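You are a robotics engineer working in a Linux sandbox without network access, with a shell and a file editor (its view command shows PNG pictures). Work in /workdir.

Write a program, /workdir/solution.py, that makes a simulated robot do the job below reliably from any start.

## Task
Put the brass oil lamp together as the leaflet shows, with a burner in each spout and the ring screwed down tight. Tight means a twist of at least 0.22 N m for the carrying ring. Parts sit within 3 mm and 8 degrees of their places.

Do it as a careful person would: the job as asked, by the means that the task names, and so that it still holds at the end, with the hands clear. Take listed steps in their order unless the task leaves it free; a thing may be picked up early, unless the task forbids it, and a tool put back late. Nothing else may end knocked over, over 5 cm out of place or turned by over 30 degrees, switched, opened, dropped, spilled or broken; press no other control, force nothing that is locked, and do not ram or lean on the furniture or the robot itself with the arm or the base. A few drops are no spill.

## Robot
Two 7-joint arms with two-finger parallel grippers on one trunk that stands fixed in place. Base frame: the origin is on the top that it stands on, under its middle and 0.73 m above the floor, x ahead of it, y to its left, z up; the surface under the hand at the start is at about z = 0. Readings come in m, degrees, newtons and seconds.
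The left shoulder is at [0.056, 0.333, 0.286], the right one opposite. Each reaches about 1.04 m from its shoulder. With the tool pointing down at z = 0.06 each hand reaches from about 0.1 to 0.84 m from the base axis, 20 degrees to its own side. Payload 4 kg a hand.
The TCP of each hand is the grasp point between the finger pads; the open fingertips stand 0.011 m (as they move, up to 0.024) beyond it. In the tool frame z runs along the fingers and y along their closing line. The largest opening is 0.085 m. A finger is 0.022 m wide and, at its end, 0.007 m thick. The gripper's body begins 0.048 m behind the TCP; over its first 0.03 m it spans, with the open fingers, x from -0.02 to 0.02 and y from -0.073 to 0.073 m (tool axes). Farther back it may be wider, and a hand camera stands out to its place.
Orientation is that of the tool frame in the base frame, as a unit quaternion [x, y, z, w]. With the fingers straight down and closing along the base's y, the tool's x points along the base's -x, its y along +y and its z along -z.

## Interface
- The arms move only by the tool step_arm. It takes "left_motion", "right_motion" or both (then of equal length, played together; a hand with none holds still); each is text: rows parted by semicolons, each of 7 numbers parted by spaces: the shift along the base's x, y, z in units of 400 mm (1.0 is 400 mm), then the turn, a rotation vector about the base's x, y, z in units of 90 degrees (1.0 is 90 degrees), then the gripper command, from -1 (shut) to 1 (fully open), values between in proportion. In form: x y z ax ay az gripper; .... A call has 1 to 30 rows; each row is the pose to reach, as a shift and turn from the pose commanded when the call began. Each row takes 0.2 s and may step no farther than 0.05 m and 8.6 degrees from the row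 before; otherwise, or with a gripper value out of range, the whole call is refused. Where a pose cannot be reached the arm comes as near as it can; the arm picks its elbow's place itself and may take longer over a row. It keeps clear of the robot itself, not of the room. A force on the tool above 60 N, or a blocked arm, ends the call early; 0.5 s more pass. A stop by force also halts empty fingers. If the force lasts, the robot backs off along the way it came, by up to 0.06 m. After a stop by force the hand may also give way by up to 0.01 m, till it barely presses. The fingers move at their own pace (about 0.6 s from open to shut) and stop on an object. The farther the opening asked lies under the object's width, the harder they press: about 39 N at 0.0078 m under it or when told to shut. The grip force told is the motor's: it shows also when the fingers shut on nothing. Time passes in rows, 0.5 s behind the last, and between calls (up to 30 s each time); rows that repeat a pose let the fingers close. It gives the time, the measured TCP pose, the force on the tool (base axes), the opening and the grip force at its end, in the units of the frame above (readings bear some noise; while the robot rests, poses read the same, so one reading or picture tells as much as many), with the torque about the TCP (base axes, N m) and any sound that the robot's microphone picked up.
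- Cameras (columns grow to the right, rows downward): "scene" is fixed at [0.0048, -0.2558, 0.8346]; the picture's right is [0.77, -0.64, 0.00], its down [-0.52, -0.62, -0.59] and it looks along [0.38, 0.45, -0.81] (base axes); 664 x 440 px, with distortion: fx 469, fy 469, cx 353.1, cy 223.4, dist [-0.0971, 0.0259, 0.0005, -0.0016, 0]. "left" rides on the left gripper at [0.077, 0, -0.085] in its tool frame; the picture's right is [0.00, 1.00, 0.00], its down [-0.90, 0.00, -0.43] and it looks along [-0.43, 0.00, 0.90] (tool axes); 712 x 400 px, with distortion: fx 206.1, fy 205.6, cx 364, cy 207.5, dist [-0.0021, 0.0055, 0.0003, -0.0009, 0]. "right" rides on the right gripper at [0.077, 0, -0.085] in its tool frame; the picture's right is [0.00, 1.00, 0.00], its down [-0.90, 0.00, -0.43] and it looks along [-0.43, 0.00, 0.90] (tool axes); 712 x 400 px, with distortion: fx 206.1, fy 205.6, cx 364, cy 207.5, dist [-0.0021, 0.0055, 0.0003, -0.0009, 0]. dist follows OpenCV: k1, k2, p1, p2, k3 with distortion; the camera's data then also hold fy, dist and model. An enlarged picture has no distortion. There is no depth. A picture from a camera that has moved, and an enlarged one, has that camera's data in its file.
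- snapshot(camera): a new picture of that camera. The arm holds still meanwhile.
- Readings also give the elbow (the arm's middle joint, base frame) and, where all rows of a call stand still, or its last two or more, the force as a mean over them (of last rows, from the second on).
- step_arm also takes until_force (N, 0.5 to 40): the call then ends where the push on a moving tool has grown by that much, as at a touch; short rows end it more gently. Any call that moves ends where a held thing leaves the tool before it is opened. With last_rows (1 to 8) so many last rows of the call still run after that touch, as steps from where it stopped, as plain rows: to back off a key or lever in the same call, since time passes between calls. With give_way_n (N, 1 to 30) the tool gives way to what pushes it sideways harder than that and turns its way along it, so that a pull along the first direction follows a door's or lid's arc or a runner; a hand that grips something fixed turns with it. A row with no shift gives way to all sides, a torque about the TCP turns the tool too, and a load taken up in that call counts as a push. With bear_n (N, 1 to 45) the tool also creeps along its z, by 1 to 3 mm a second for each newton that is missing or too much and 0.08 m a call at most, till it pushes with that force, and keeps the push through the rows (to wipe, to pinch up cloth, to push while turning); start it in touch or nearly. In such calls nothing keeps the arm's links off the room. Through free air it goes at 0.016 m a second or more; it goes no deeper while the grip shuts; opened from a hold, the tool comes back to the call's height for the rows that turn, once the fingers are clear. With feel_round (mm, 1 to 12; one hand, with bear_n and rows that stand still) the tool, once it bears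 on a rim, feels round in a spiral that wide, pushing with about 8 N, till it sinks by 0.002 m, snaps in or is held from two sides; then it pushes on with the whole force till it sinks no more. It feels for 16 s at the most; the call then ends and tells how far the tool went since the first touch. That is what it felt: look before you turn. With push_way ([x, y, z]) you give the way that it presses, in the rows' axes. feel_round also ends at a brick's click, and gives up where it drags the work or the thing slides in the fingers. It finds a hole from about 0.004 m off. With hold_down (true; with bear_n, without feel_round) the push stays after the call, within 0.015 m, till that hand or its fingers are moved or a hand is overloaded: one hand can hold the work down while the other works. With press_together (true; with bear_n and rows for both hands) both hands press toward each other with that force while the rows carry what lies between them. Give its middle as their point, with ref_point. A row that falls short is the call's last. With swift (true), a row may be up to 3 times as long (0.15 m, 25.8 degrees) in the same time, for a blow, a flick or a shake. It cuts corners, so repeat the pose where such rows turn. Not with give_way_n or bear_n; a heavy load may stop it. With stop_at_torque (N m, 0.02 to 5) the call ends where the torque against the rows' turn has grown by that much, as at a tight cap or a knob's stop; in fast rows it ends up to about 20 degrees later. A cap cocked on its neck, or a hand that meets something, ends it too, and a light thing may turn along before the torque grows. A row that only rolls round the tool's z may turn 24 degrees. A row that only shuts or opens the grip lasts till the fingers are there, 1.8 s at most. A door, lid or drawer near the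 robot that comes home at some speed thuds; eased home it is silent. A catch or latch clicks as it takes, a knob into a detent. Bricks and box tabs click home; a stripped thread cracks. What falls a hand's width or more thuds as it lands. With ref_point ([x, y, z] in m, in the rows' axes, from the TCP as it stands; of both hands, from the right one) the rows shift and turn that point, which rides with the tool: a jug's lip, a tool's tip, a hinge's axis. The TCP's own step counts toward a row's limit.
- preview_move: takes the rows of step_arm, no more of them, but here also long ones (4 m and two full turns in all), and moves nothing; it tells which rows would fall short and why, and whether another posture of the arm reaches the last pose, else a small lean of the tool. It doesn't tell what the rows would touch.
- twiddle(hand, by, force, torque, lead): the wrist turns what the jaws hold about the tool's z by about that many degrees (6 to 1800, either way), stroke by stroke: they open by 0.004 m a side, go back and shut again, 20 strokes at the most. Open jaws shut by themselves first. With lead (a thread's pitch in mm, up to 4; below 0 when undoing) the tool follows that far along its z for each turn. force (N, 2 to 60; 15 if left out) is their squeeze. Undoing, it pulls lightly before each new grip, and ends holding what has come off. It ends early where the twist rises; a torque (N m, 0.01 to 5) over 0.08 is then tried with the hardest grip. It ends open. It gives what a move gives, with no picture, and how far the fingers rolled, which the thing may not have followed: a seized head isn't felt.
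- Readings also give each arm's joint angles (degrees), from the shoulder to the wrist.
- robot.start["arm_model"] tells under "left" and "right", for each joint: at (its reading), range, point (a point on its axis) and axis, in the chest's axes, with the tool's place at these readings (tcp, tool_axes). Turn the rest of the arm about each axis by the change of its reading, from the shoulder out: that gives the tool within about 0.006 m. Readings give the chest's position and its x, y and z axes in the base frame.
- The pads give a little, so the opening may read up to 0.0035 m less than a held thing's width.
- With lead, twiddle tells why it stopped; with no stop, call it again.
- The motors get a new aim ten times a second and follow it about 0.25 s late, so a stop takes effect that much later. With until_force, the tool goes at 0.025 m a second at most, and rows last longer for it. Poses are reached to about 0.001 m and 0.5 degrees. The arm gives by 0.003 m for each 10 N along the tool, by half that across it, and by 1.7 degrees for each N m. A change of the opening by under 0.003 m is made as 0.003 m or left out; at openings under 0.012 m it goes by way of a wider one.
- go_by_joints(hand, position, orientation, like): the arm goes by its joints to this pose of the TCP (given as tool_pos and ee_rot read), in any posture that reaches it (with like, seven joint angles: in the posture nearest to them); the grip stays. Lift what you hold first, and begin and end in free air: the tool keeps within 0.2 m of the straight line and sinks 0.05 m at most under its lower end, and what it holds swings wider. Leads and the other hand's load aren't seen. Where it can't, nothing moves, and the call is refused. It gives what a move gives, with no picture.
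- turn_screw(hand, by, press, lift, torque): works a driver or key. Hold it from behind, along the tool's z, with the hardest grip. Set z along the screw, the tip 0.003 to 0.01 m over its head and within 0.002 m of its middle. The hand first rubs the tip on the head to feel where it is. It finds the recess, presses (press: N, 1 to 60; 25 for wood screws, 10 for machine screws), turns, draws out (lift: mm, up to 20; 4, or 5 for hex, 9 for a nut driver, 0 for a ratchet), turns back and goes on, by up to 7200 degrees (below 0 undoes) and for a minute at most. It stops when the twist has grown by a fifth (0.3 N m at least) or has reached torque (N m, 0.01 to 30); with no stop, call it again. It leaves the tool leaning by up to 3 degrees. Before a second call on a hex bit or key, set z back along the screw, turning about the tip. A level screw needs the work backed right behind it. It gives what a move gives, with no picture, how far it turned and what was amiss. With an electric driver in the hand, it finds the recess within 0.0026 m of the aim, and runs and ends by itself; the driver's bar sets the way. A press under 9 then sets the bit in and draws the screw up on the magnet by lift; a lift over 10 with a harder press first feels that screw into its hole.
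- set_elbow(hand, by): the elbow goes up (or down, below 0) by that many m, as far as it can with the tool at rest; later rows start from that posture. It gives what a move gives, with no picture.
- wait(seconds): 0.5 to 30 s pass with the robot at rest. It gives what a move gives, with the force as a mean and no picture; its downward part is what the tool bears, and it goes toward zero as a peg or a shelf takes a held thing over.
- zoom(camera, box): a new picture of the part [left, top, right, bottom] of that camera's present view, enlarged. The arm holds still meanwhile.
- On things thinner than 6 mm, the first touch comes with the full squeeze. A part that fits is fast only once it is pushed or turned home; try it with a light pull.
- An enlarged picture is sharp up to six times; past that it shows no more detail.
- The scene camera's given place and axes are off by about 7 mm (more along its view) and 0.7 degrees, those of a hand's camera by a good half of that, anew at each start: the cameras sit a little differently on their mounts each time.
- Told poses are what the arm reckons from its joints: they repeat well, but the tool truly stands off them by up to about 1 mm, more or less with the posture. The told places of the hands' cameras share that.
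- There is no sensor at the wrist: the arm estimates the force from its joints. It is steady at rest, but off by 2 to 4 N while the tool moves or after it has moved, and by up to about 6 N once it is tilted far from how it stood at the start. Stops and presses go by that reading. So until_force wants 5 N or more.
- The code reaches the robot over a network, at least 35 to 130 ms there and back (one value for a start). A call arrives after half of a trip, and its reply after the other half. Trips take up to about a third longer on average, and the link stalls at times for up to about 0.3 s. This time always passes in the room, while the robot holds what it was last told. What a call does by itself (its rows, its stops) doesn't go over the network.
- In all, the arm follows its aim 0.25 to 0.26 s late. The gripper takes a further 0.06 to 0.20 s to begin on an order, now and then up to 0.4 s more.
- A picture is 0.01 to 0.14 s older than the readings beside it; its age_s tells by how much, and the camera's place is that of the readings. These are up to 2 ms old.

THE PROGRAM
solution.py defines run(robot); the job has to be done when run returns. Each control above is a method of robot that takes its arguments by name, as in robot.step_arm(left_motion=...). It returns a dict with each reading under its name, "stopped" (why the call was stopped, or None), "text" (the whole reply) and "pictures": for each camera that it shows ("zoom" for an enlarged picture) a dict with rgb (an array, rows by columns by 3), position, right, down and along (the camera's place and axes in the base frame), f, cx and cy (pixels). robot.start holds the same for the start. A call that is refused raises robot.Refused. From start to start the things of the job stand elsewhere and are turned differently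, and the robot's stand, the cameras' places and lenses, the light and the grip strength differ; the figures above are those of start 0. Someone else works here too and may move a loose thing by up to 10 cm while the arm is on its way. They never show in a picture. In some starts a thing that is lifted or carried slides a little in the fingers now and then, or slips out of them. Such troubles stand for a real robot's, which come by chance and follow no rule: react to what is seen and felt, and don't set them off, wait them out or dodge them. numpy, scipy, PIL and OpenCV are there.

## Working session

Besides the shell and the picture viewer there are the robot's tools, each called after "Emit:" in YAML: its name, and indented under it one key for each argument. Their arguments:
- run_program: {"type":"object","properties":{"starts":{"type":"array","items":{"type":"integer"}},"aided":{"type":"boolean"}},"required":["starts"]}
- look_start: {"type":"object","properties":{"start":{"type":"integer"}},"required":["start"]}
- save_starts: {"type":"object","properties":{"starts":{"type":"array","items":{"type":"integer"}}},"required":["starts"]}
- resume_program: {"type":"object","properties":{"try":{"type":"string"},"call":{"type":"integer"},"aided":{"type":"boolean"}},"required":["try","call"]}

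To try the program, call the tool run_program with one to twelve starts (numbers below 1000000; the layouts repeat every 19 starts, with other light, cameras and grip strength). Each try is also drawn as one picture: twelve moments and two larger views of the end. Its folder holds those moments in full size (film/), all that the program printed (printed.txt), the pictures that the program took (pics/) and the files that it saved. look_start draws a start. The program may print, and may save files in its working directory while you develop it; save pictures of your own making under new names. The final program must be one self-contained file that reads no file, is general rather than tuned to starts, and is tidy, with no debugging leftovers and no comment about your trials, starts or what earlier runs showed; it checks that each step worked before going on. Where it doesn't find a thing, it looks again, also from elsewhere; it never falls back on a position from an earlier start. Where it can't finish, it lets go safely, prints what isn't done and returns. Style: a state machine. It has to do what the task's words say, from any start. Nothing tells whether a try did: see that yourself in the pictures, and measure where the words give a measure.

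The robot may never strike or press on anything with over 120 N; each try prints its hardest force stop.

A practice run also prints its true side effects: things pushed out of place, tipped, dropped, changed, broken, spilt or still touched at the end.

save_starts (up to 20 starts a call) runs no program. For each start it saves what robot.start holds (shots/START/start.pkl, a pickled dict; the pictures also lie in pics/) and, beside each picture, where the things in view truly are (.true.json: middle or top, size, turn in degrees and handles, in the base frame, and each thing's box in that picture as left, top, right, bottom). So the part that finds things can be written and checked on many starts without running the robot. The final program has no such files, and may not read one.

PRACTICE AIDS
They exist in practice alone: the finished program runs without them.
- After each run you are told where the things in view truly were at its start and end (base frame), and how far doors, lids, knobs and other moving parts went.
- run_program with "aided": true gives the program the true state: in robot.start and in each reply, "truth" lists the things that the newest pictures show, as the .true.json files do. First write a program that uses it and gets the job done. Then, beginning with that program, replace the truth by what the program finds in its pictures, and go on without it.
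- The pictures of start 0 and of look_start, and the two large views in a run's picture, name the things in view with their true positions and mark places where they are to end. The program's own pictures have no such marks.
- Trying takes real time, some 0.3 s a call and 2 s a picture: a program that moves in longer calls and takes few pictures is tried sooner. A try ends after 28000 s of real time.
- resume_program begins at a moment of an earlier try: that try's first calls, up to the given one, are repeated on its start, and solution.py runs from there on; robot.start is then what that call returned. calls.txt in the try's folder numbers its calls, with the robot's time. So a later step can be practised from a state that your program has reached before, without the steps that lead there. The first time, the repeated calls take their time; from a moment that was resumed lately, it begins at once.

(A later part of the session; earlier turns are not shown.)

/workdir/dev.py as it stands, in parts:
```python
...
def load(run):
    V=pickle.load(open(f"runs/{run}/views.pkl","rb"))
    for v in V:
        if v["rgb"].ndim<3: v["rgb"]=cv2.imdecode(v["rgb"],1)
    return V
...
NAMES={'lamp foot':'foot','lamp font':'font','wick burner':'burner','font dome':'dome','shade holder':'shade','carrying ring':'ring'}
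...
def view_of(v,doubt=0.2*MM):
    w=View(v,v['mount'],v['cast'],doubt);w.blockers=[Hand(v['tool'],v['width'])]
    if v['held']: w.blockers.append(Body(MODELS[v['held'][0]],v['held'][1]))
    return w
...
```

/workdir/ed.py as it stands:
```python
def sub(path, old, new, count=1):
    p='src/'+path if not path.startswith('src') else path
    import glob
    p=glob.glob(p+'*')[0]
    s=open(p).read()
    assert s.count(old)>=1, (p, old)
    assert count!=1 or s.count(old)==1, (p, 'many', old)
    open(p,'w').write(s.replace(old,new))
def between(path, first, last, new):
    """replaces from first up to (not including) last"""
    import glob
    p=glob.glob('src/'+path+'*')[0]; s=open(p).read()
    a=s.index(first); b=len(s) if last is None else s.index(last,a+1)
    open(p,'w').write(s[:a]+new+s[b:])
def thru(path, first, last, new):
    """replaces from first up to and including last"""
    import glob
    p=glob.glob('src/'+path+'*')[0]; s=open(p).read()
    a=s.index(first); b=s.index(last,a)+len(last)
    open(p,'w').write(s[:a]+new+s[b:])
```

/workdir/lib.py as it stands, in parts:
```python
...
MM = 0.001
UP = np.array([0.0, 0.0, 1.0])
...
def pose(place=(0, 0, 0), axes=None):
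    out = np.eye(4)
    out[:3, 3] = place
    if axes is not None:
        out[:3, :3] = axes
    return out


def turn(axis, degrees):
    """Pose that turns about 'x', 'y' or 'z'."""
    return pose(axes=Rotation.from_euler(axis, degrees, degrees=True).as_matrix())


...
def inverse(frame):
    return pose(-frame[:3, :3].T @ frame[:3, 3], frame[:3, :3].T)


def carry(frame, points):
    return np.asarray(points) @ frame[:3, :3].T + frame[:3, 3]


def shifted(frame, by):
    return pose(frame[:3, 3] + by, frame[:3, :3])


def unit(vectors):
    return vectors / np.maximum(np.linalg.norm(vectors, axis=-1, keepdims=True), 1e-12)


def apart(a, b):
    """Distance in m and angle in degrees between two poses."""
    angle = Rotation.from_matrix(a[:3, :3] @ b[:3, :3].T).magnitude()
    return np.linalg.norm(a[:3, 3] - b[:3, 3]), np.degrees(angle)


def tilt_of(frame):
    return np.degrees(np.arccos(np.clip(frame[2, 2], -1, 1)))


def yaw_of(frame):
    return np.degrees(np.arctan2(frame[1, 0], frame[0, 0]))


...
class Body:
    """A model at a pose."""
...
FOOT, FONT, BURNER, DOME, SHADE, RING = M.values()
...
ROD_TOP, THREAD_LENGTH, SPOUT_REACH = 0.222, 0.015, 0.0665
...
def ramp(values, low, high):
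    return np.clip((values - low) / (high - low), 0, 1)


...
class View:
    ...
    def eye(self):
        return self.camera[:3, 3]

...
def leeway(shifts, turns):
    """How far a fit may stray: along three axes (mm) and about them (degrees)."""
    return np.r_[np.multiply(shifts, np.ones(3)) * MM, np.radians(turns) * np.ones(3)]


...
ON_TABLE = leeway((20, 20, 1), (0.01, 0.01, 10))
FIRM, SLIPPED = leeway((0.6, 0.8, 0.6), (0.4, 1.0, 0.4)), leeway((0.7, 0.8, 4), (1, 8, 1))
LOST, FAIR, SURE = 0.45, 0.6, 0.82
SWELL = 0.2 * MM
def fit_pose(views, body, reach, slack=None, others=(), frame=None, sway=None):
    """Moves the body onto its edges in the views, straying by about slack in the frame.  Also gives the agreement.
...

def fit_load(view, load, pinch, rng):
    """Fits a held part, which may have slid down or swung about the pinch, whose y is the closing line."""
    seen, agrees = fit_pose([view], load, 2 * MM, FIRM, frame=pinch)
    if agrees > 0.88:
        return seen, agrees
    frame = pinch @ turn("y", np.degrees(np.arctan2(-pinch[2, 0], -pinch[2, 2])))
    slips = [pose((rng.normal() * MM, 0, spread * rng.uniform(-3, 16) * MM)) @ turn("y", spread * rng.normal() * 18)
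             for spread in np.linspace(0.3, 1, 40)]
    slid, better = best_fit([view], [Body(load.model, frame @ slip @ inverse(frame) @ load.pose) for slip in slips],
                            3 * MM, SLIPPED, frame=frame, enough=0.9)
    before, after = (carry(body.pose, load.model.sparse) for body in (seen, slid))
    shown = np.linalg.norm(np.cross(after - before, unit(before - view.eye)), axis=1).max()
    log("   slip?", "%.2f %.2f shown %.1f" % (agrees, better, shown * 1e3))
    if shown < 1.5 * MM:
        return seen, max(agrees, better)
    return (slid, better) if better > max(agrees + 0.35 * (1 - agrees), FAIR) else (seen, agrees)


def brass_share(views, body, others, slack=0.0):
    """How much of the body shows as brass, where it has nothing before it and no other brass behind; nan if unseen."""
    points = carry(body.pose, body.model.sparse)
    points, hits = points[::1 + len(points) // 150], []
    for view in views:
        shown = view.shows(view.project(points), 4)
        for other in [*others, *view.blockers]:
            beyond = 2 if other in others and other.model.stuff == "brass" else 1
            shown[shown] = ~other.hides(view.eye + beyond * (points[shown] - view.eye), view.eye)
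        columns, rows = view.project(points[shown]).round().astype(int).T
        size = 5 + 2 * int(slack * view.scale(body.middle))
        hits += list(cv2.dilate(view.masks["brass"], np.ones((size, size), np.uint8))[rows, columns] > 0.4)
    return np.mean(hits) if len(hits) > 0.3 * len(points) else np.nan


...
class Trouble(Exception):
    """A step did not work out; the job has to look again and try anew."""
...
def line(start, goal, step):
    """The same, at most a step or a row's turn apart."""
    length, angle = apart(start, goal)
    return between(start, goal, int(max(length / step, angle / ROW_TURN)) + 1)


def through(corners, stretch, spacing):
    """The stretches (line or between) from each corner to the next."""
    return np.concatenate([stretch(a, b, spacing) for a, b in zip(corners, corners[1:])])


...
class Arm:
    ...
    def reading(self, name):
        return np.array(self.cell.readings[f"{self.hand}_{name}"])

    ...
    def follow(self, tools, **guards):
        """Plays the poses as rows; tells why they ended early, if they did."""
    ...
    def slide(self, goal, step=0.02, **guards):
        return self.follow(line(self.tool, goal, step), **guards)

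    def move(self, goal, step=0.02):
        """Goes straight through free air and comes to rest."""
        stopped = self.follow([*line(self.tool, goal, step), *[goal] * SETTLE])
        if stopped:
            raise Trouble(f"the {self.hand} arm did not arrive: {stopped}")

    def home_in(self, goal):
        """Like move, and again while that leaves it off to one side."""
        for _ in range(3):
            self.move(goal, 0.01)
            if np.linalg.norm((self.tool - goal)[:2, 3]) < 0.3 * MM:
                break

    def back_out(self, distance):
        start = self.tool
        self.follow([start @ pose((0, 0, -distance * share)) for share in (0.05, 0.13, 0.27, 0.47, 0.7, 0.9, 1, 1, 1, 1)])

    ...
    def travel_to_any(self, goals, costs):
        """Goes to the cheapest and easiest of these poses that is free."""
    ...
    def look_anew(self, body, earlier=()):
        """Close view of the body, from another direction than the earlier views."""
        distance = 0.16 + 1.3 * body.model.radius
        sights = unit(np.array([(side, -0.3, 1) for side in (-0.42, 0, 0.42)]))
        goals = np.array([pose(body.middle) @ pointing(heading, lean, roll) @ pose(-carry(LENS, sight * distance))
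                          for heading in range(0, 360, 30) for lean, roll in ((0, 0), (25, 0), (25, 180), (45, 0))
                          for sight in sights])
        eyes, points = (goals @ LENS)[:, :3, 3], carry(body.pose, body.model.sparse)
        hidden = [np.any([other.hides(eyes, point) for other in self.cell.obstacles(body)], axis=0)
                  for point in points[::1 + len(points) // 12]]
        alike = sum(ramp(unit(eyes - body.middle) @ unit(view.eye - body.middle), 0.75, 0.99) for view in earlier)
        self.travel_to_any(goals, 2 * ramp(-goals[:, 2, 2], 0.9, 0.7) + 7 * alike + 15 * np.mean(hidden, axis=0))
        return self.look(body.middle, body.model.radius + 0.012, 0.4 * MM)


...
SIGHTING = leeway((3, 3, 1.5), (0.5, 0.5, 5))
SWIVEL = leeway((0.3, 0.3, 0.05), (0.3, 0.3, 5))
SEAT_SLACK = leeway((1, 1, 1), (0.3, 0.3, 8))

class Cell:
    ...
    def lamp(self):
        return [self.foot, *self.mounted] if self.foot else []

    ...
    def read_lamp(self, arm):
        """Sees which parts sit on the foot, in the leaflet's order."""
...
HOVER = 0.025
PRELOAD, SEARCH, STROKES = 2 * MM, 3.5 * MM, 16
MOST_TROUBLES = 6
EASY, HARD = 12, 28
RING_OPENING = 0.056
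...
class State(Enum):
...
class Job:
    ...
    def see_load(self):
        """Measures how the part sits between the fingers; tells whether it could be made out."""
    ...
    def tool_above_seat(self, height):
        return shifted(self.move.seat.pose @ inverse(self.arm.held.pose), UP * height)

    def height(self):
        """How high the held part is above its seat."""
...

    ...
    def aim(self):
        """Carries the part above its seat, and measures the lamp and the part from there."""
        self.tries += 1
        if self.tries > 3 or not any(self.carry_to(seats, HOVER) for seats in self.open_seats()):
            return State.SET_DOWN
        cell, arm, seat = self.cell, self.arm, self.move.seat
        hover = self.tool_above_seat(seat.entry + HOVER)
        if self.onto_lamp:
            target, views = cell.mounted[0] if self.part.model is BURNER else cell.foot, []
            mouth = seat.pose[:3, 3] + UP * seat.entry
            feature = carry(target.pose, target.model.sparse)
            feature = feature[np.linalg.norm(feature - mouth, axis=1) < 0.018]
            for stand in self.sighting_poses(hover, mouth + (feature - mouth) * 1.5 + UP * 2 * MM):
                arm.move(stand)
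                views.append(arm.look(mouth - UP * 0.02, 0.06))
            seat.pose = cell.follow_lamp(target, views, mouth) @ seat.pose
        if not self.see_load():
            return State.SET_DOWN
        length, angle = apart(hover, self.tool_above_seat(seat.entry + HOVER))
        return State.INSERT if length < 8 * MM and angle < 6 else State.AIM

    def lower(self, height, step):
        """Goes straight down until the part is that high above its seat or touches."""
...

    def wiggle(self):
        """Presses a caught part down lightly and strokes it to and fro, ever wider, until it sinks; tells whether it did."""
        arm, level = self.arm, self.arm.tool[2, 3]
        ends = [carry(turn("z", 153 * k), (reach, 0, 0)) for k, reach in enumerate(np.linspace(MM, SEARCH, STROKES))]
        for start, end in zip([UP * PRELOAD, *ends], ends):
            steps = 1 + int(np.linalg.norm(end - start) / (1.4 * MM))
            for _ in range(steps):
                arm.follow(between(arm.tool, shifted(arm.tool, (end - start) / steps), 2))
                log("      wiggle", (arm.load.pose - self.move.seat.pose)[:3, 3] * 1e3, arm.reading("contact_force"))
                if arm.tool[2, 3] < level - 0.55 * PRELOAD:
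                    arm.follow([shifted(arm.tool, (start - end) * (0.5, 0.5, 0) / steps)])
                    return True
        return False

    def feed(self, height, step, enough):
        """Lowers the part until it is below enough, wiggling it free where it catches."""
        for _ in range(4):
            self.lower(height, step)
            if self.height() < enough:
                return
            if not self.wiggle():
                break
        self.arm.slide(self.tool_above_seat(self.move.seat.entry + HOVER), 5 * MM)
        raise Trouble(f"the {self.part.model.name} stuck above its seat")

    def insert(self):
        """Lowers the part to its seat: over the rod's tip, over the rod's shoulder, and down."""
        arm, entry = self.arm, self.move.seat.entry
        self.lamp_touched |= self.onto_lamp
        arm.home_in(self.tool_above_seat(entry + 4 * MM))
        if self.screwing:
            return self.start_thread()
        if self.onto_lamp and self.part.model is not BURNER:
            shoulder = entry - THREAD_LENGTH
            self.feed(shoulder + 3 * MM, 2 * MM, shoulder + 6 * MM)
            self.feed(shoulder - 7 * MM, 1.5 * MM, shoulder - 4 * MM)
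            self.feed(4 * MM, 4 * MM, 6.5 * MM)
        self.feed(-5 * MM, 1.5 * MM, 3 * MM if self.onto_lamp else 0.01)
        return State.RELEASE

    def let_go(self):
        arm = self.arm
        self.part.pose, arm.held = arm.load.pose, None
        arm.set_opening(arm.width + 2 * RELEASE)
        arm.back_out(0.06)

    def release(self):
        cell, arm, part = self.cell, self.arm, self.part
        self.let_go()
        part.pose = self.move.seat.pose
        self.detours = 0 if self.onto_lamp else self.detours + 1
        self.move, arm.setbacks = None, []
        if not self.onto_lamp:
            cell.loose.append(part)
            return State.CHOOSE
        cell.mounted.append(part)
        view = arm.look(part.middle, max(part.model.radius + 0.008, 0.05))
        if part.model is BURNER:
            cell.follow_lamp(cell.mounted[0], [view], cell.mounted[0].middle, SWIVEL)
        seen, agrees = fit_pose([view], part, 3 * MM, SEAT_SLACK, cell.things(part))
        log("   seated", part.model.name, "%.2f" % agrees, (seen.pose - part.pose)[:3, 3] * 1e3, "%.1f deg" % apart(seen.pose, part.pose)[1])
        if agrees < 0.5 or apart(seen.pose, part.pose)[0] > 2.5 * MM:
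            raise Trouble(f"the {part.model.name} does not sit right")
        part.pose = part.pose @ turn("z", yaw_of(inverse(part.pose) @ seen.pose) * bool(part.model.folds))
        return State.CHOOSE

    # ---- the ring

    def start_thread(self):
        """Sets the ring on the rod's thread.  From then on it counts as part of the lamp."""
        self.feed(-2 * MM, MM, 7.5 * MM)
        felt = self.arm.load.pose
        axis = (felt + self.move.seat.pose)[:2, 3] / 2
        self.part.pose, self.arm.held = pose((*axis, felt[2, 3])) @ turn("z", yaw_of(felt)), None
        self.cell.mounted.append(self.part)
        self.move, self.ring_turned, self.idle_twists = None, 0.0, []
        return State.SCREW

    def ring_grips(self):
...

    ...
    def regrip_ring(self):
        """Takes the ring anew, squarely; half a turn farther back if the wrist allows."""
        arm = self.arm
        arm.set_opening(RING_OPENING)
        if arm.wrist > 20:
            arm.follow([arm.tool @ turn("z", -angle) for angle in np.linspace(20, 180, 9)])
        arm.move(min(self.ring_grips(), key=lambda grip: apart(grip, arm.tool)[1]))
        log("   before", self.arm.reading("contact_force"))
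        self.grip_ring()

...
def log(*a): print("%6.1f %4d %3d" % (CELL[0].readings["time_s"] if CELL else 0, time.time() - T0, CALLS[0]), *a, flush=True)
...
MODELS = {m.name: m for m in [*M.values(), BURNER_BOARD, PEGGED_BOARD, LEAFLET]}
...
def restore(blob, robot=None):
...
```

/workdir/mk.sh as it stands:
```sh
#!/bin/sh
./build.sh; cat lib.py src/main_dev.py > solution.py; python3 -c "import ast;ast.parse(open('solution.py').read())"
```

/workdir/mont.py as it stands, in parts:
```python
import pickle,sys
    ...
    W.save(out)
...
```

```bash
cd /workdir && cp -r src src_034 && cat > /tmp/e1.py <<'E'
from ed import *
sub('m7','''PRELOAD, SEARCH, STROKES = 2 * MM, 3.5 * MM, 16
MOST_TROUBLES = 6
''','''PRELOAD, SINK = 1.5 * MM, 0.7 * MM
STAR = [np.eye(4)] + [pose(carry(turn("z", 153 * k), (reach * MM, 0, 0))) for k, reach in enumerate(np.linspace(2.3, 5, 12))]
STROKES = [np.zeros(3), *through(STAR, line, 2.4 * MM)[:, :3, 3]]
MOST_TROUBLES = 10
''')
between('m7','    def wiggle(self):','    def let_go(self):','''    def wiggle(self):
        """Presses a caught part down lightly and strokes it to and fro, ever wider, until it sinks; tells whether it did."""
        arm, start = self.arm, self.arm.load.pose
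        aim, spun = UP * PRELOAD, 0
        for k, spot in enumerate(STROKES):
            spin = 3 * (-1) ** k * bool(k)
            arm.nudge(spot - aim, spin - spun)
            aim, spun, moved = spot, spin, (arm.load.pose - start)[:3, 3]
            if moved[2] < -SINK:
                log("      wiggle", k, moved * 1e3, arm.reading("contact_force"))
                arm.nudge((moved - aim) * (0.7, 0.7, 0), -spun)
                return True
        log("      wiggle failed")
        arm.nudge(UP * PRELOAD - aim, -spun)
        return False

    def feed(self, height, step, enough):
        """Lowers the part towards the height, freeing it where it catches; tells whether it got low enough."""
        for _ in range(4):
            self.lower(height, step)
            before = self.arm.load.pose
            if self.height() > enough and self.see_load() and self.height() > self.move.seat.entry - 4 * MM:
                if np.linalg.norm((self.arm.load.pose - before)[:2, 3]) > 2 * MM or tilt_of(self.arm.load.pose) > 3:
                    break
            if self.height() < enough:
                return True
            if not self.wiggle():
                break
        return False

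    def slide_down_rod(self):
        """Over the rod's tip, over its shoulder and nearly home, where the part is brought into line."""
        seat = self.move.seat
        shoulder = seat.entry - THREAD_LENGTH
        stages = (shoulder + 3 * MM, 2 * MM), (shoulder - 7 * MM, 1.5 * MM), (10 * MM, 4 * MM)
        if not all(self.feed(height, step, height + 3 * MM) for height, step in stages):
            return False
        if self.see_load() and seat.folds:
            self.arm.nudge(np.zeros(3), (yaw_of(seat.pose) - yaw_of(self.arm.load.pose) + 45) % 90 - 45)
        return True

    def insert(self):
        """Lowers the part until it rests on its seat.  If it sticks, or meets nothing, it is aimed anew."""
        arm, entry = self.arm, self.move.seat.entry
        self.lamp_touched |= self.onto_lamp
        arm.home_in(self.tool_above_seat(entry + 4 * MM))
        if not self.onto_lamp:
            rests = self.feed(-8 * MM, 1.2 * MM, 12 * MM)
        else:
            guided = self.part.model in (BURNER, RING) or self.slide_down_rod()
            rests = guided and self.feed(-6 * MM, 0.8 * MM, (9 if self.screwing else 6) * MM) and self.height() > -4 * MM
        if rests:
            return self.start_thread() if self.screwing else State.RELEASE
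        arm.slide(shifted(arm.tool, UP * (entry + HOVER - self.height())), 5 * MM)
        return State.AIM

''')
between('m7','''        cell.mounted.append(part)
        view = arm.look''','    # ---- the ring','''        cell.mounted.append(part)
        count = len(cell.mounted)
        cell.read_lamp(arm)
        if len(cell.mounted) < count:
            raise Trouble(f"the {part.model.name}, or another part, does not sit right")
        return State.CHOOSE

''')
sub('m7','''        """Sets the ring on the rod's thread.  From then on it counts as part of the lamp."""
        self.feed(-2 * MM, MM, 7.5 * MM)
''','''        """The ring rests on the rod's thread.  From now on it counts as part of the lamp."""
''')
sub('m7','''        arm.move(min(self.ring_grips(), key=lambda grip: apart(grip, arm.tool)[1]))
''','''        grip = min(self.ring_grips(), key=lambda grip: apart(grip, arm.tool)[1])
        arm.slide(grip)
        arm.move(grip)
''')
sub('m7','self.tries > 3','self.tries > 5')
sub('m4','''    def back_out(self, distance):''','''    def nudge(self, shift, spin):
        """Shifts the commanded pose, and turns it about the vertical through the held part."""
        axis = pose(self.load.pose[:3, 3])
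        self.follow(between(self.tool, shifted(axis @ turn("z", spin) @ inverse(axis) @ self.tool, shift), 2))

    def back_out(self, distance):''')
sub('m4','''        self.travel_to_any(goals, 2 * ramp(-goals[:, 2, 2], 0.9, 0.7) + 7 * alike + 15 * np.mean(hidden, axis=0))
''','''        costs = 2 * ramp(-goals[:, 2, 2], 0.9, 0.7) + 7 * alike + 15 * np.mean(hidden, axis=0)
        self.travel_to_any(goals, costs + self.cell.rng.random(len(goals)))
''')
sub('m6','''SWIVEL = leeway((0.3, 0.3, 0.05), (0.3, 0.3, 5))
''','')
E
PYTHONPATH=$PYTHONPATH:/workdir python3 /tmp/e1.py && ./mk.sh && cat > /tmp/ld.py <<'E'
from dev import *
import glob,sys
inv={v:k for k,v in dict(foot='foot',font='font',burner='burner',dome='dome',shade='shade holder',ring='ring').items()}
out=[]
for d in sorted(glob.glob('runs/03[34]_*')):
    run=d[5:]
    try: V=pickle.load(open(d+'/views.pkl','rb'));Mk=pickle.load(open(d+'/marks.pkl','rb'))
    except Exception as e: continue
    keys=list(Mk)
    for k,v in enumerate(V):
        if not(v['held'] and v['truth']) : continue
        if v['name']=='AIM':
            if not (k and V[k-1]['time']>v['time']-0.6 and V[k-1]['name']=='AIM') and not (k+1<len(V) and V[k+1]['name']!='AIM'): continue
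            if k+1<len(V) and V[k+1]['time']<v['time']+0.6 and V[k+1]['name']=='AIM': continue
        elif v['name']!='PICK': continue
        key=[q for q in keys if Mk[q][1]<=v['time']-0.01][-1]
        j=restore(Mk[key][0])
        if not j.move: continue
        b=Body(MODELS[v['held'][0]],v['held'][1]);c=[t for t in v['truth'] if NAMES.get(t['name'])==inv[b.model.name]]
        if not c: continue
        t=min(c,key=lambda t:np.linalg.norm(np.array(t['centre'])-b.middle))
        out.append(dict(run=run,k=k,v={a:x for a,x in v.items() if a not in('bodies','truth')},pinch=j.move.pinch,t=t))
pickle.dump(out,open('/tmp/loads.pkl','wb'));print(len(out))
E
PYTHONPATH=$PYTHONPATH:/workdir python3 /tmp/ld.py
```

```text
333
```

```bash
cd /workdir && cp lib.py /tmp/lib_prev.py && cat > /tmp/e2.py <<'E'
from ed import *
between('m3','def fit_load(','def brass_share(','''def fit_load(view, load, pinch, rng):
    """Fits a held part, which may have slid down or swung about the pinch, whose y is the closing line."""
    seen, agrees = fit_pose([view], load, 2 * MM, FIRM, frame=pinch)
    frame = pinch @ turn("y", np.degrees(np.arctan2(-pinch[2, 0], -pinch[2, 2])))
    best, merit = (seen, agrees), agrees
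    for spread in np.linspace(0.3, 1, 40):
        if merit > 0.88:
            break
        slip = pose((rng.normal() * MM, 0, spread * rng.uniform(-3, 16) * MM)) @ turn("y", spread ** 3 * rng.normal() * 18)
        guess = Body(load.model, frame @ slip @ turn("z", rng.normal() * 6 * bool(load.model.folds)) @ inverse(frame) @ load.pose)
        slid, better = fit_pose([view], guess, 3 * MM, SLIPPED[bool(load.model.folds)], frame=frame)
        before, after = (carry(body.pose, load.model.sparse) for body in (seen, slid))
        shown = np.linalg.norm(np.cross(after - before, unit(before - view.eye)), axis=1).max()
        swing = np.degrees(np.arccos(np.clip(seen.pose[:3, 2] @ slid.pose[:3, 2], -1, 1)))
        doubt = 0 if shown < 1.5 * MM else 0.3 * (1 - agrees) + 0.01 * max(swing - 5, 0) + 0.003 * shown / MM
        if better - doubt > merit and (better > FAIR or not doubt):
            best, merit = (slid if doubt else seen, better), better - doubt
    return best


''')
sub('m3','''FIRM, SLIPPED = leeway((0.6, 0.8, 0.6), (0.4, 1.0, 0.4)), leeway((0.7, 0.8, 4), (1, 8, 1))
''','''FIRM = leeway((0.6, 0.8, 0.6), (0.4, 1.0, 0.4))
SLIPPED = [leeway((0.7, 0.8, 4), (1, 4, spin)) for spin in (1, 6)]
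''')
E
PYTHONPATH=$PYTHONPATH:/workdir python3 /tmp/e2.py && ./mk.sh && cat > /tmp/fl.py <<'E'
from dev import *
import sys,importlib
sys.path.insert(0,'/tmp')
half=int(sys.argv[1]);L=pickle.load(open('/tmp/loads.pkl','rb'))
lib.log=lambda *a:None
src=open('/tmp/lib_prev.py').read();old=src[src.index('def fit_load('):src.index('def brass_share(')].replace('def fit_load','def old_fit').replace('SLIPPED','leeway((0.7, 0.8, 4), (1, 8, 1))')
exec(old,lib.__dict__)
res={}
for i,c in enumerate(L):
    if i%2!=half: continue
    v=dict(c['v']);v['rgb']=cv2.imdecode(v['rgb'],1);w=view_of(v,0.01*MM);b=w.blockers.pop();t=c['t']
    pinch=pose(carry(b.pose,c['pinch']),v['tool'][:3,:3]);row=[]
    for f in [lib.old_fit,fit_load][int(sys.argv[2]):]:
        s,a=f(w,b,pinch,np.random.default_rng(i))
        if a<LOST: s=b
        row.append((a,(s.middle-np.array(t['centre']))*1e3,tilt_of(s.pose)-t['tilt'],(yaw_of(s.pose)-t['yaw']+45)%90-45 if b.model.folds and t['tilt']<20 else 0))
    res[i]=(c['run'],c['k'],b.model.name,v['name'],(b.middle-np.array(t['centre']))*1e3,tilt_of(b.pose)-t['tilt'],row)
pickle.dump(res,open(f'/tmp/fl{half}.pkl','wb'))
E
cat > /tmp/fr.py <<'E'
import pickle,numpy as np
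np.set_printoptions(precision=0,suppress=True)
R={**pickle.load(open('/tmp/fl0.pkl','rb')),**pickle.load(open('/tmp/fl1.pkl','rb'))}
for i in sorted(R):
    run,k,n,s,d,dt,row=R[i]
    if any(a<0.6 or np.abs(e).max()>3 or abs(t)>3 or abs(y)>3 for a,e,t,y in row) or np.abs(d).max()>3.5:
        print(i,run[2:].replace('_start','.'),k,n[:5],s,'prior',d,'%.0f'%dt,*['| %.2f %s %.0f y%.0f'%r for r in row])
E
export PYTHONPATH=$PYTHONPATH:/workdir; time (OMP_NUM_THREADS=1 python3 /tmp/fl.py 0 0 & OMP_NUM_THREADS=1 python3 /tmp/fl.py 1 0; wait); python3 /tmp/fr.py | sed 's/  */ /g; s/\[ /[/g; s/\. / /g; s/\.\]/]/g'
```

```text
2 3.1 35 burne PICK prior [-1 0 3] 0 | 0.97 [-2 0 3] 0 y0 | 0.97 [-2 0 3] 0 y0
3 3.1 40 burne AIM prior [-2 0 2] 0 | 0.94 [-2 1 3] 4 y0 | 0.92 [-2 0 2] 0 y0
19 3.10 27 font AIM prior [1 -0 4] -1 | 0.91 [1 0 0] 1 y1 | 0.91 [1 0 0] 1 y1
26 3.10 83 burne AIM prior [-1 -1 6] -1 | 0.98 [-1 -1 6] -1 y0 | 1.00 [-1 -1 6] -1 y0
27 3.10 88 burne AIM prior [-1 -0 -0] -11 | 1.00 [1 -1 -0] 1 y0 | 0.89 [-1 -0 -0] -11 y0
40 3.10 160 ring AIM prior [-1 -1 8] 0 | 0.91 [-0 -1 0] 1 y0 | 0.94 [1 -2 -1] 0 y0
41 3.10 171 ring AIM prior [-1 -1 7] 0 | 0.91 [-1 -1 2] 0 y0 | 0.95 [-2 -1 2] 1 y0
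52 3.11 77 burne AIM prior [1 -0 1] 0 | 0.90 [4 -5 -13] 30 y0 | 0.88 [1 0 1] 0 y0
101 3.2 92 burne AIM prior [-0 -1 -1] 0 | 0.79 [-0 -3 -6] 30 y0 | 0.75 [1 -1 -1] 0 y0
117 3.3 24 font AIM prior [1 -1 5] -1 | 0.95 [1 0 0] -1 y-0 | 0.95 [1 0 0] -1 y-0
128 3.3 103 dome AIM prior [0 -2 14] -1 | 0.98 [1 -1 -1] -0 y0 | 0.98 [1 1 2] -1 y0
132 3.3 125 ring PICK prior [-1 1 1] -1 | 0.59 [-0 1 0] -3 y0 | 0.65 [-0 1 0] -3 y0
136 3.3 162 ring AIM prior [0 1 5] 0 | 0.90 [0 1 1] 0 y-0 | 0.92 [-1 1 3] 0 y0
161 4.0 34 burne PICK prior [-0 -0 2] -0 | 0.90 [-4 -3 -12] 27 y0 | 0.92 [-0 -1 2] -1 y0
162 4.0 39 burne AIM prior [2 1 -11] -29 | 0.89 [1 1 -12] -28 y0 | 0.88 [1 1 -12] -28 y0
163 4.0 44 burne AIM prior [2 1 -11] -36 | 0.91 [2 1 -19] -32 y0 | 0.88 [2 1 -11] -37 y0
169 4.0 116 burne AIM prior [-0 -1 2] -1 | 0.92 [-2 4 -12] 29 y0 | 0.89 [-1 -1 2] -1 y0
186 4.10 37 burne PICK prior [0 -1 3] 4 | 0.92 [-1 -0 2] 3 y0 | 0.89 [-1 -0 2] 3 y0
193 4.10 84 burne AIM prior [0 -1 5] 0 | 0.91 [0 0 5] 1 y0 | 0.91 [0 0 5] 1 y0
194 4.10 96 burne AIM prior [1 -2 8] -2 | 1.00 [0 -1 4] 2 y0 | 1.00 [0 -1 4] 2 y0
198 4.10 118 shade AIM prior [-1 -2 4] 0 | 0.42 [-1 -2 4] 0 y8 | 0.87 [-1 -2 0] 0 y-0
199 4.10 131 shade PICK prior [1 0 11] 0 | 0.82 [3 1 -4] 5 y0 | 0.81 [0 -1 0] 0 y0
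258 4.6 100 dome AIM prior [2 -1 6] -2 | 0.99 [3 -2 5] -1 y0 | 0.99 [3 -2 5] -1 y0
264 4.6 148 shade AIM prior [-1 -0 1] 0 | 0.58 [-1 -1 -0] 2 y-7 | 0.87 [-1 -0 -1] 1 y-0
268 4.6 168 ring AIM prior [-0 0 8] -5 | 0.92 [-1 -0 0] -1 y0 | 0.93 [-0 -0 -0] -1 y0
310 4.9 25 font AIM prior [-0 -1 6] -1 | 0.95 [-0 -1 1] -0 y-0 | 0.95 [-0 -1 1] -0 y-0
311 4.9 36 font AIM prior [2 0 18] -0 | 0.95 [1 0 1] 0 y-0 | 0.95 [1 0 1] 1 y-0
320 4.9 92 burne AIM prior [-1 -0 5] -1 | 0.88 [-0 1 3] -1 y0 | 0.82 [-0 1 3] -1 y0
329 4.9 170 burne AIM prior [1 -0 2] 1 | 0.91 [2 1 -7] 4 y0 | 0.89 [1 -1 2] 1 y0
real	2m35.153s
user	5m2.982s
sys	0m0.239s
```

```bash
cd /workdir && python3 - <<'E'
import glob,re,collections
H=collections.defaultdict(list)
for f in sorted(glob.glob('runs/03[0-4]_*/log.txt')):
    part=None;lamp=None
    for l in open(f):
        m=re.search(r' plan (\w+).*? (True|False) ',l)
        if m: part,lamp=m[1],m[2]=='True'
        m=re.search(r'lower (-?[\d.]+) -> (-?[\d.]+)',l)
        if m and lamp and float(m[2])>float(m[1])+2.5: H[part].append(round(float(m[2])))
for p,h in H.items(): print(p,sorted(collections.Counter(h).items()))
E
```

```text
font [(-1, 9), (0, 12), (1, 1), (2, 1), (3, 1), (4, 1), (11, 1), (21, 1), (40, 1), (51, 1), (70, 1), (71, 1), (74, 1), (88, 1), (95, 2), (96, 7), (97, 1), (106, 7), (107, 32), (108, 10), (109, 1), (110, 1), (120, 1), (121, 1), (122, 5), (123, 2)]
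burner [(-2, 10), (-1, 33), (0, 31), (1, 6), (2, 4), (4, 1), (7, 2), (8, 3), (9, 1)]
dome [(-2, 1), (-1, 3), (0, 9), (1, 3), (2, 1), (3, 1), (5, 1), (6, 1), (45, 1), (58, 2), (61, 30), (62, 6), (67, 2), (74, 1), (76, 1), (81, 1)]
shade [(-2, 4), (-1, 7), (0, 6), (1, 1), (19, 2), (20, 37), (21, 53), (22, 15), (23, 1), (34, 1), (35, 9), (36, 13), (37, 3)]
ring [(4, 1), (5, 3), (6, 10), (7, 2), (8, 6), (9, 2), (12, 24), (13, 1), (14, 1), (15, 1)]
```

```bash
cd /workdir && cat > /tmp/e3.py <<'E'
from ed import *
between('m7','''        if not self.onto_lamp:
            rests = self.feed(''','''        if rests:''','''        if not self.onto_lamp:
            rests = self.feed(-8 * MM, 1.2 * MM, 12 * MM)
        elif self.part.model in (BURNER, RING):
            rests = self.feed(-6 * MM, 0.8 * MM, entry + (self.tries - 4.5) * MM) and self.height() > -4 * MM
        else:
            rests = self.slide_down_rod() and self.feed(-6 * MM, 0.8 * MM, 13 * MM)
''')
E
PYTHONPATH=$PYTHONPATH:/workdir python3 /tmp/e3.py && ./mk.sh && cat fake.py | head -60 && (timeout 550 python3 fake.py 034_start12 | tail -3; grep -E "TROUBLE|Trace|Error" /tmp/dry_034_start12*.txt | head)
```

```text
"""kinematic dry run of the whole job from the first CHOOSE of a run"""
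from dev import *
import lib,sys,time,collections
class Fake:
    class Refused(Exception): pass
    def __init__(s,r): s.r=dict(r);s.start=s.r;s.job=None
    def put(s,hand,q,T=None):
        F,pl,_=linkage(hand,q[None]);T=F[0] if T is None else T
        s.r.update({f'{hand}_joint angles':q,f'{hand}_tool_pos':T[:3,3]-s.job.cell.arms[hand].bias,f'{hand}_ee_rot':Rotation.from_matrix(T[:3,:3]).as_quat(),f'{hand}_elbow':pl[0,3]})
    def step_arm(s,**a):
        hand='left' if 'left_motion' in a else 'right';arm=s.job.cell.arms[hand];T=arm.tool
        rows=np.array([r.split() for r in a[hand+'_motion'].split(';')],float)
        tools=[pose(T[:3,3]+r[:3]*.4,Rotation.from_rotvec(r[3:6]*90,degrees=True).as_matrix()@T[:3,:3]) for r in rows]
        for p,q in zip([T]+tools,tools):
            l,g=apart(p,q);assert l<0.05 and g<8.6 or 1 and print('LONG ROW',l,g) is None
        path=through([T,T]+tools,between,3);tr=track(hand,arm.reading('joint angles'),path[None])[0]
        bad=np.flatnonzero(np.isnan(tr[3:,0]));k=bad[0]+2 if len(bad) else len(tr)-1
        if arm.held: STAT['carry rows']+=len(rows);STAT['top']=max(STAT['top'],int(path[:,2,3].max()*1e3))
        if not a.get('until_force') and len(rows)>2:
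            c=clearance(path[::2],arm.balls(),arm.obstacles())
            if c.min()<min(c[0],c[-1],0)-2*MM: print('COLLISION',TAG[0],c.min(),c[0],c[-1]);STAT['collision']+=1
        s.put(hand,tr[k] if np.isfinite(tr[k,0]) else arm.reading('joint angles'),path[k])
        w=(rows[-1,6]+1)/2*WIDEST
        s.r[hand+'_width']=w if w>1e-4 else s.job.move.hold.width*MM-MM
        s.r['time_s']+=0.5+0.2*len(rows)
        return dict(s.r,stopped=None)
    def go_by_joints(s,hand,position,orientation,like):
        STAT['jump held' if s.job.cell.arms[hand].held else 'jump']+=1
        s.put(hand,np.array(like),pose(position,Rotation.from_quat(orientation).as_matrix()));s.r['time_s']+=7;return dict(s.r,stopped=None)
STAT=collections.Counter()
class Dummy:
    def __init__(s,arm): s.eye=(arm.tool@LENS)[:3,3]
Arm.look=lambda s,*a,**k:Dummy(s)
Cell.check_surroundings=lambda *a:None
Cell.follow_part=lambda *a:None
Cell.follow_lamp=lambda *a:np.eye(4)
Cell.inspect=lambda s,part:s.close_views(s.use_for(part),part,2)
Cell.read_lamp=lambda s,arm:s.close_views(arm,s.foot,3)
Cell.survey=lambda s,x:[(s.use(a.hand).rise(),[a.travel(shifted(pointing(180),(x,y*a.side,HIGH))) for x,y in STATIONS]) for a in sorted(s.arms.values(),key=lambda arm:arm is not s.active)]
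Job.see_load=lambda s:True
Job.sighting_poses=lambda s,h,f:[h]
lib.fit_pose=lambda views,body,*a,**k:(body,1.0)
def lower(s,h,step): s.arm.slide(shifted(s.arm.tool,UP*(max(h,5*MM if s.screwing else 0)-s.height())),0.01,until_force=7)
Job.lower=lower
def screw(s):
    arm=s.arm;print('ring wrist',round(arm.wrist));s.tight=True;s.cell.mounted[-1].pose=s.cell.seats(RING)[0].pose;arm.set_opening(RING_OPENING);arm.back_out(0.07);return State.CHECK
Job.screw=screw
def dry(run,seed=0,scene=None):
    keys=[k for k in pickle.load(open(f'runs/{run}/marks.pkl','rb')) if k[1]=='CHOOSE']
    j=mark(run,*keys[0]);f=Fake(j.cell.readings);f.job=j;j.cell.robot=f;j.cell.rng=np.random.default_rng(seed)
    for k,v in Cell(f).__dict__.items(): j.cell.__dict__.setdefault(k,v)
    for k,v in Job(f).__dict__.items(): j.__dict__.setdefault(k,v)
    for a in j.cell.arms.values():
        for k,v in Arm(j.cell,a.hand).__dict__.items(): a.__dict__.setdefault(k,v)
    # settle rough poses onto the truth
    V=pickle.load(open(f'runs/{run}/views.pkl','rb'))
    for b in j.cell.loose:
        if b.model is BURNER and V[0]['truth']:
            t=truth_of(V[0],'burner',b.middle);R=turn('z',j.cell.rng.uniform(0,360))@turn('y',t['tilt'])
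            b.pose=shifted(R,np.array(t['centre'])-R[:3,:3]@BURNER.middle)
034_start12 0 43s real 595s sim 8 {'jump': 5, 'carry rows': 491, 'top': 354} []
```

Emit:
run_program:
  starts: [24,32,33,34,35,37,26,28]
  aided: true

```text
start 24: the program ran to its end; ended at 1102 s after 650 calls; force stops 0; side effects: none; picture: runs/037_start24/film.png
truly, at the start (base frame, m): lamp foot middle [0.32, 0.096, 0.111], turned 17.0 degrees; lamp font middle [0.248, 0.384, 0.039], turned 106.0 degrees; wick burner middle [0.201, -0.048, 0.017], turned 178.0 degrees; wick burner middle [0.125, -0.111, 0.017], turned 176.0 degrees; wick burner middle [0.298, -0.022, 0.017], turned 92.0 degrees; wick burner middle [0.29, -0.11, 0.023], turned -90.0 degrees; font dome middle [0.387, 0.368, 0.036], turned -32.0 degrees; shade holder middle [0.363, -0.183, 0.04], turned -107.0 degrees; carrying ring middle [0.284, -0.218, 0.008], turned -73.0 degrees; lamp leaflet middle [0.556, 0.1, 0.133], turned -90.0 degrees; pegged board middle [0.335, 0.31, 0.013], turned -90.0 degrees; burner board middle [0.335, -0.11, 0.013], turned -90.0 degrees
truly, at the end (base frame, m): lamp foot middle [0.32, 0.096, 0.111], turned 17.0 degrees; lamp font middle [0.32, 0.096, 0.123], turned 98.0 degrees; wick burner middle [0.33, 0.031, 0.141], turned 142.0 degrees; wick burner middle [0.386, 0.106, 0.141], turned -118.0 degrees; wick burner middle [0.311, 0.161, 0.141], turned 113.0 degrees; wick burner middle [0.255, 0.087, 0.141], turned -108.0 degrees; font dome middle [0.32, 0.096, 0.166], turned -100.0 degrees; shade holder middle [0.32, 0.095, 0.21], turned -82.0 degrees; carrying ring middle [0.32, 0.096, 0.241], turned 175.0 degrees
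end t=1102 mounted=8 tight=True troubles=[]

start 32: the program ran to its end; ended at 1039 s after 550 calls; force stops 0; side effects: none; picture: runs/037_start32/film.png
truly, at the start (base frame, m): lamp foot middle [0.396, 0.146, 0.111], turned -40.0 degrees; lamp font middle [0.296, 0.385, 0.039], turned -28.0 degrees; wick burner middle [0.285, -0.008, 0.023], turned -90.0 degrees; wick burner middle [0.17, -0.117, 0.017], turned -65.0 degrees; wick burner middle [0.431, 0.028, 0.017], turned 91.0 degrees; wick burner middle [0.309, -0.173, 0.017], turned -93.0 degrees; font dome middle [0.456, 0.396, 0.036], turned 31.0 degrees; shade holder middle [0.422, -0.109, 0.04], turned 8.0 degrees; carrying ring middle [0.359, -0.183, 0.008], turned -137.0 degrees; burner board middle [0.385, -0.06, 0.013], turned -90.0 degrees; lamp leaflet middle [0.606, 0.15, 0.133], turned -90.0 degrees; pegged board middle [0.385, 0.36, 0.013], turned -90.0 degrees
truly, at the end (base frame, m): lamp foot middle [0.396, 0.147, 0.111], turned -41.0 degrees; lamp font middle [0.396, 0.147, 0.123], turned -18.0 degrees; wick burner middle [0.375, 0.085, 0.141], turned -109.0 degrees; wick burner middle [0.417, 0.209, 0.141], turned -7.0 degrees; wick burner middle [0.459, 0.127, 0.141], turned 100.0 degrees; wick burner middle [0.333, 0.168, 0.141], turned -79.0 degrees; font dome middle [0.396, 0.148, 0.166], turned -2.0 degrees; shade holder middle [0.397, 0.147, 0.21], turned -18.0 degrees; carrying ring middle [0.396, 0.147, 0.241], turned -21.0 degrees
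end t=1038 mounted=8 tight=True troubles=[]

start 33: the program ran to its end; ended at 1102 s after 529 calls; force stops 0; side effects: none; picture: runs/037_start33/film.png
truly, at the start (base frame, m): lamp foot middle [0.318, -0.09, 0.111], turned 108.0 degrees; lamp font middle [0.25, 0.15, 0.039], turned -118.0 degrees; wick burner middle [0.235, -0.258, 0.023], turned -90.0 degrees; wick burner middle [0.179, -0.308, 0.017], turned 28.0 degrees; wick burner middle [0.29, -0.258, 0.023], turned -90.0 degrees; wick burner middle [0.29, -0.31, 0.023], turned -90.0 degrees; font dome middle [0.436, 0.21, 0.028], turned 175.0 degrees; shade holder middle [0.395, -0.31, 0.04], turned -90.0 degrees; carrying ring middle [0.269, -0.418, 0.012], turned -130.0 degrees; lamp leaflet middle [0.556, -0.1, 0.133], turned -90.0 degrees; pegged board middle [0.335, 0.11, 0.013], turned -90.0 degrees; burner board middle [0.335, -0.31, 0.013], turned -90.0 degrees
truly, at the end (base frame, m): lamp foot middle [0.318, -0.09, 0.111], turned 108.0 degrees; lamp font middle [0.318, -0.089, 0.123], turned -82.0 degrees; wick burner middle [0.328, -0.154, 0.141], turned -121.0 degrees; wick burner middle [0.252, -0.099, 0.141], turned 19.0 degrees; wick burner middle [0.384, -0.08, 0.141], turned -34.0 degrees; wick burner middle [0.308, -0.024, 0.141], turned -44.0 degrees; font dome middle [0.318, -0.09, 0.166], turned 76.0 degrees; shade holder middle [0.318, -0.09, 0.21], turned 8.0 degrees; carrying ring middle [0.318, -0.09, 0.241], turned -25.0 degrees
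end t=1101 mounted=8 tight=True troubles=[]

start 34: the program ran to its end; ended at 916 s after 573 calls; force stops 0; side effects: velon lid on the floor; picture: runs/037_start34/film.png
truly, at the start (base frame, m): lamp foot middle [0.392, -0.122, 0.111], turned 9.0 degrees; lamp font middle [0.301, 0.109, 0.039], turned -160.0 degrees; wick burner middle [0.285, -0.308, 0.023], turned -90.0 degrees; wick burner middle [0.247, -0.383, 0.017], turned -140.0 degrees; wick burner middle [0.371, -0.238, 0.008], turned 177.0 degrees; wick burner middle [0.297, -0.502, 0.017], turned -26.0 degrees; font dome middle [0.447, 0.2, 0.016], turned 36.0 degrees; shade holder middle [0.435, -0.456, 0.031], turned 38.0 degrees; carrying ring middle [0.345, -0.353, 0.024], turned -156.0 degrees; burner board middle [0.385, -0.36, 0.013], turned -90.0 degrees; lamp leaflet middle [0.606, -0.15, 0.133], turned -90.0 degrees; pegged board middle [0.385, 0.06, 0.013], turned -90.0 degrees
truly, at the end (base frame, m): lamp foot middle [0.392, -0.122, 0.111], turned 9.0 degrees; lamp font middle [0.393, -0.122, 0.123], turned 141.0 degrees; wick burner middle [0.445, -0.164, 0.141], turned -125.0 degrees; wick burner middle [0.341, -0.081, 0.141], turned -19.0 degrees; wick burner middle [0.352, -0.174, 0.141], turned 168.0 degrees; wick burner middle [0.434, -0.07, 0.141], turned 84.0 degrees; font dome middle [0.651, 0.008, -0.714], turned 94.0 degrees; shade holder middle [0.435, -0.456, 0.031], turned 38.0 degrees; carrying ring middle [0.345, -0.353, 0.024], turned -156.0 degrees
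end t=915 mounted=5 tight=False troubles=['aim: the foot is not where it was', 'aim: the foot is not where it was', 'survey: a part slipped out of the left hand', 'choose: no dome is to be seen', 'choose: no dome is to be seen', 'choose: no dome is to be seen', 'choose: no dome is to be seen', 'choose: no dome is to be seen', 'choose: no dome is to be seen', 'choose: no dome is to be seen']

start 35: the program ran to its end; ended at 1160 s after 585 calls; force stops 0; side effects: none; picture: runs/037_start35/film.png
truly, at the start (base frame, m): lamp foot middle [0.329, -0.112, 0.111], turned 14.0 degrees; lamp font middle [0.241, 0.092, 0.039], turned -139.0 degrees; wick burner middle [0.33, -0.22, 0.017], turned 129.0 degrees; wick burner middle [0.152, -0.261, 0.017], turned -28.0 degrees; wick burner middle [0.29, -0.258, 0.023], turned -90.0 degrees; wick burner middle [0.287, -0.469, 0.017], turned 66.0 degrees; font dome middle [0.4, 0.141, 0.036], turned 52.0 degrees; shade holder middle [0.371, -0.329, 0.04], turned 51.0 degrees; carrying ring middle [0.265, -0.36, 0.047], turned 0.0 degrees; lamp leaflet middle [0.556, -0.1, 0.133], turned -90.0 degrees; burner board middle [0.335, -0.31, 0.013], turned -90.0 degrees; pegged board middle [0.335, 0.11, 0.013], turned -90.0 degrees
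truly, at the end (base frame, m): lamp foot middle [0.329, -0.111, 0.111], turned 14.0 degrees; lamp font middle [0.329, -0.111, 0.123], turned 165.0 degrees; wick burner middle [0.312, -0.176, 0.141], turned 151.0 degrees; wick burner middle [0.346, -0.048, 0.141], turned -44.0 degrees; wick burner middle [0.265, -0.095, 0.141], turned -22.0 degrees; wick burner middle [0.393, -0.128, 0.141], turned 132.0 degrees; font dome middle [0.329, -0.111, 0.166], turned -2.0 degrees; shade holder middle [0.328, -0.112, 0.21], turned 75.0 degrees; carrying ring middle [0.329, -0.111, 0.241], turned 161.0 degrees
end t=1159 mounted=8 tight=True troubles=['pick: a part slipped out of the left hand']

start 37: the program ran to its end; ended at 1102 s after 578 calls; force stops 0; side effects: none; picture: runs/037_start37/film.png
truly, at the start (base frame, m): lamp foot middle [0.296, -0.132, 0.111], turned 100.0 degrees; lamp font middle [0.246, 0.105, 0.039], turned -53.0 degrees; wick burner middle [0.235, -0.258, 0.023], turned -90.0 degrees; wick burner middle [0.124, -0.28, 0.017], turned -157.0 degrees; wick burner middle [0.29, -0.258, 0.023], turned -90.0 degrees; wick burner middle [0.279, -0.461, 0.017], turned -106.0 degrees; font dome middle [0.43, 0.184, 0.036], turned -112.0 degrees; shade holder middle [0.344, -0.375, 0.04], turned -176.0 degrees; carrying ring middle [0.291, -0.307, 0.024], turned -172.0 degrees; lamp leaflet middle [0.556, -0.1, 0.133], turned -90.0 degrees; burner board middle [0.335, -0.31, 0.013], turned -90.0 degrees; pegged board middle [0.335, 0.11, 0.013], turned -90.0 degrees
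truly, at the end (base frame, m): lamp foot middle [0.297, -0.132, 0.111], turned 100.0 degrees; lamp font middle [0.298, -0.132, 0.123], turned -128.0 degrees; wick burner middle [0.257, -0.184, 0.141], turned -102.0 degrees; wick burner middle [0.35, -0.173, 0.141], turned 137.0 degrees; wick burner middle [0.338, -0.08, 0.141], turned -85.0 degrees; wick burner middle [0.246, -0.091, 0.141], turned -3.0 degrees; font dome middle [0.297, -0.132, 0.166], turned 172.0 degrees; shade holder middle [0.298, -0.132, 0.21], turned -128.0 degrees; carrying ring middle [0.297, -0.132, 0.241], turned -23.0 degrees
end t=1101 mounted=8 tight=True troubles=[]

start 26: the program ran to its end; ended at 1008 s after 508 calls; force stops 0; side effects: none; picture: runs/037_start26/film.png
truly, at the start (base frame, m): lamp foot middle [0.36, -0.168, 0.111], turned -168.0 degrees; lamp font middle [0.271, 0.069, 0.039], turned -7.0 degrees; wick burner middle [0.285, -0.308, 0.023], turned -90.0 degrees; wick burner middle [0.136, -0.363, 0.017], turned -3.0 degrees; wick burner middle [0.379, -0.272, 0.017], turned 32.0 degrees; wick burner middle [0.308, -0.497, 0.017], turned 72.0 degrees; font dome middle [0.565, 0.145, 0.016], turned -71.0 degrees; shade holder middle [0.429, -0.432, 0.04], turned 138.0 degrees; carrying ring middle [0.309, -0.375, 0.024], turned -88.0 degrees; lamp leaflet middle [0.606, -0.15, 0.133], turned -90.0 degrees; pegged board middle [0.385, 0.06, 0.013], turned -90.0 degrees; burner board middle [0.385, -0.36, 0.013], turned -90.0 degrees
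truly, at the end (base frame, m): lamp foot middle [0.36, -0.168, 0.111], turned -168.0 degrees; lamp font middle [0.36, -0.168, 0.123], turned -22.0 degrees; wick burner middle [0.334, -0.229, 0.141], turned -91.0 degrees; wick burner middle [0.421, -0.192, 0.141], turned 115.0 degrees; wick burner middle [0.385, -0.106, 0.141], turned 81.0 degrees; wick burner middle [0.299, -0.143, 0.141], turned -178.0 degrees; font dome middle [0.36, -0.168, 0.166], turned 118.0 degrees; shade holder middle [0.361, -0.168, 0.21], turned 158.0 degrees; carrying ring middle [0.36, -0.168, 0.241], turned -37.0 degrees
end t=1008 mounted=8 tight=True troubles=[]

start 28: the program ran to its end; ended at 1204 s after 588 calls; force stops 0; side effects: none; picture: runs/037_start28/film.png
truly, at the start (base frame, m): lamp foot middle [0.319, 0.1, 0.111], turned -60.0 degrees; lamp font middle [0.269, 0.377, 0.039], turned 125.0 degrees; wick burner middle [0.231, -0.058, 0.023], turned -90.0 degrees; wick burner middle [0.15, -0.06, 0.017], turned -65.0 degrees; wick burner middle [0.312, 0.018, 0.008], turned -14.0 degrees; wick burner middle [0.321, -0.255, 0.017], turned 173.0 degrees; font dome middle [0.416, 0.31, 0.036], turned -90.0 degrees; shade holder middle [0.418, -0.205, 0.031], turned 38.0 degrees; carrying ring middle [0.374, -0.105, 0.024], turned -151.0 degrees; lamp leaflet middle [0.552, 0.1, 0.133], turned -90.0 degrees; pegged board middle [0.33, 0.31, 0.013], turned -90.0 degrees; burner board middle [0.331, -0.11, 0.013], turned -90.0 degrees
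truly, at the end (base frame, m): lamp foot middle [0.319, 0.1, 0.111], turned -60.0 degrees; lamp font middle [0.319, 0.1, 0.123], turned 14.0 degrees; wick burner middle [0.335, 0.036, 0.141], turned -69.0 degrees; wick burner middle [0.303, 0.164, 0.141], turned -46.0 degrees; wick burner middle [0.382, 0.117, 0.141], turned -116.0 degrees; wick burner middle [0.254, 0.085, 0.141], turned -162.0 degrees; font dome middle [0.319, 0.101, 0.166], turned -140.0 degrees; shade holder middle [0.319, 0.1, 0.21], turned 104.0 degrees; carrying ring middle [0.319, 0.1, 0.241], turned -15.0 degrees
end t=1203 mounted=8 tight=True troubles=[]
```

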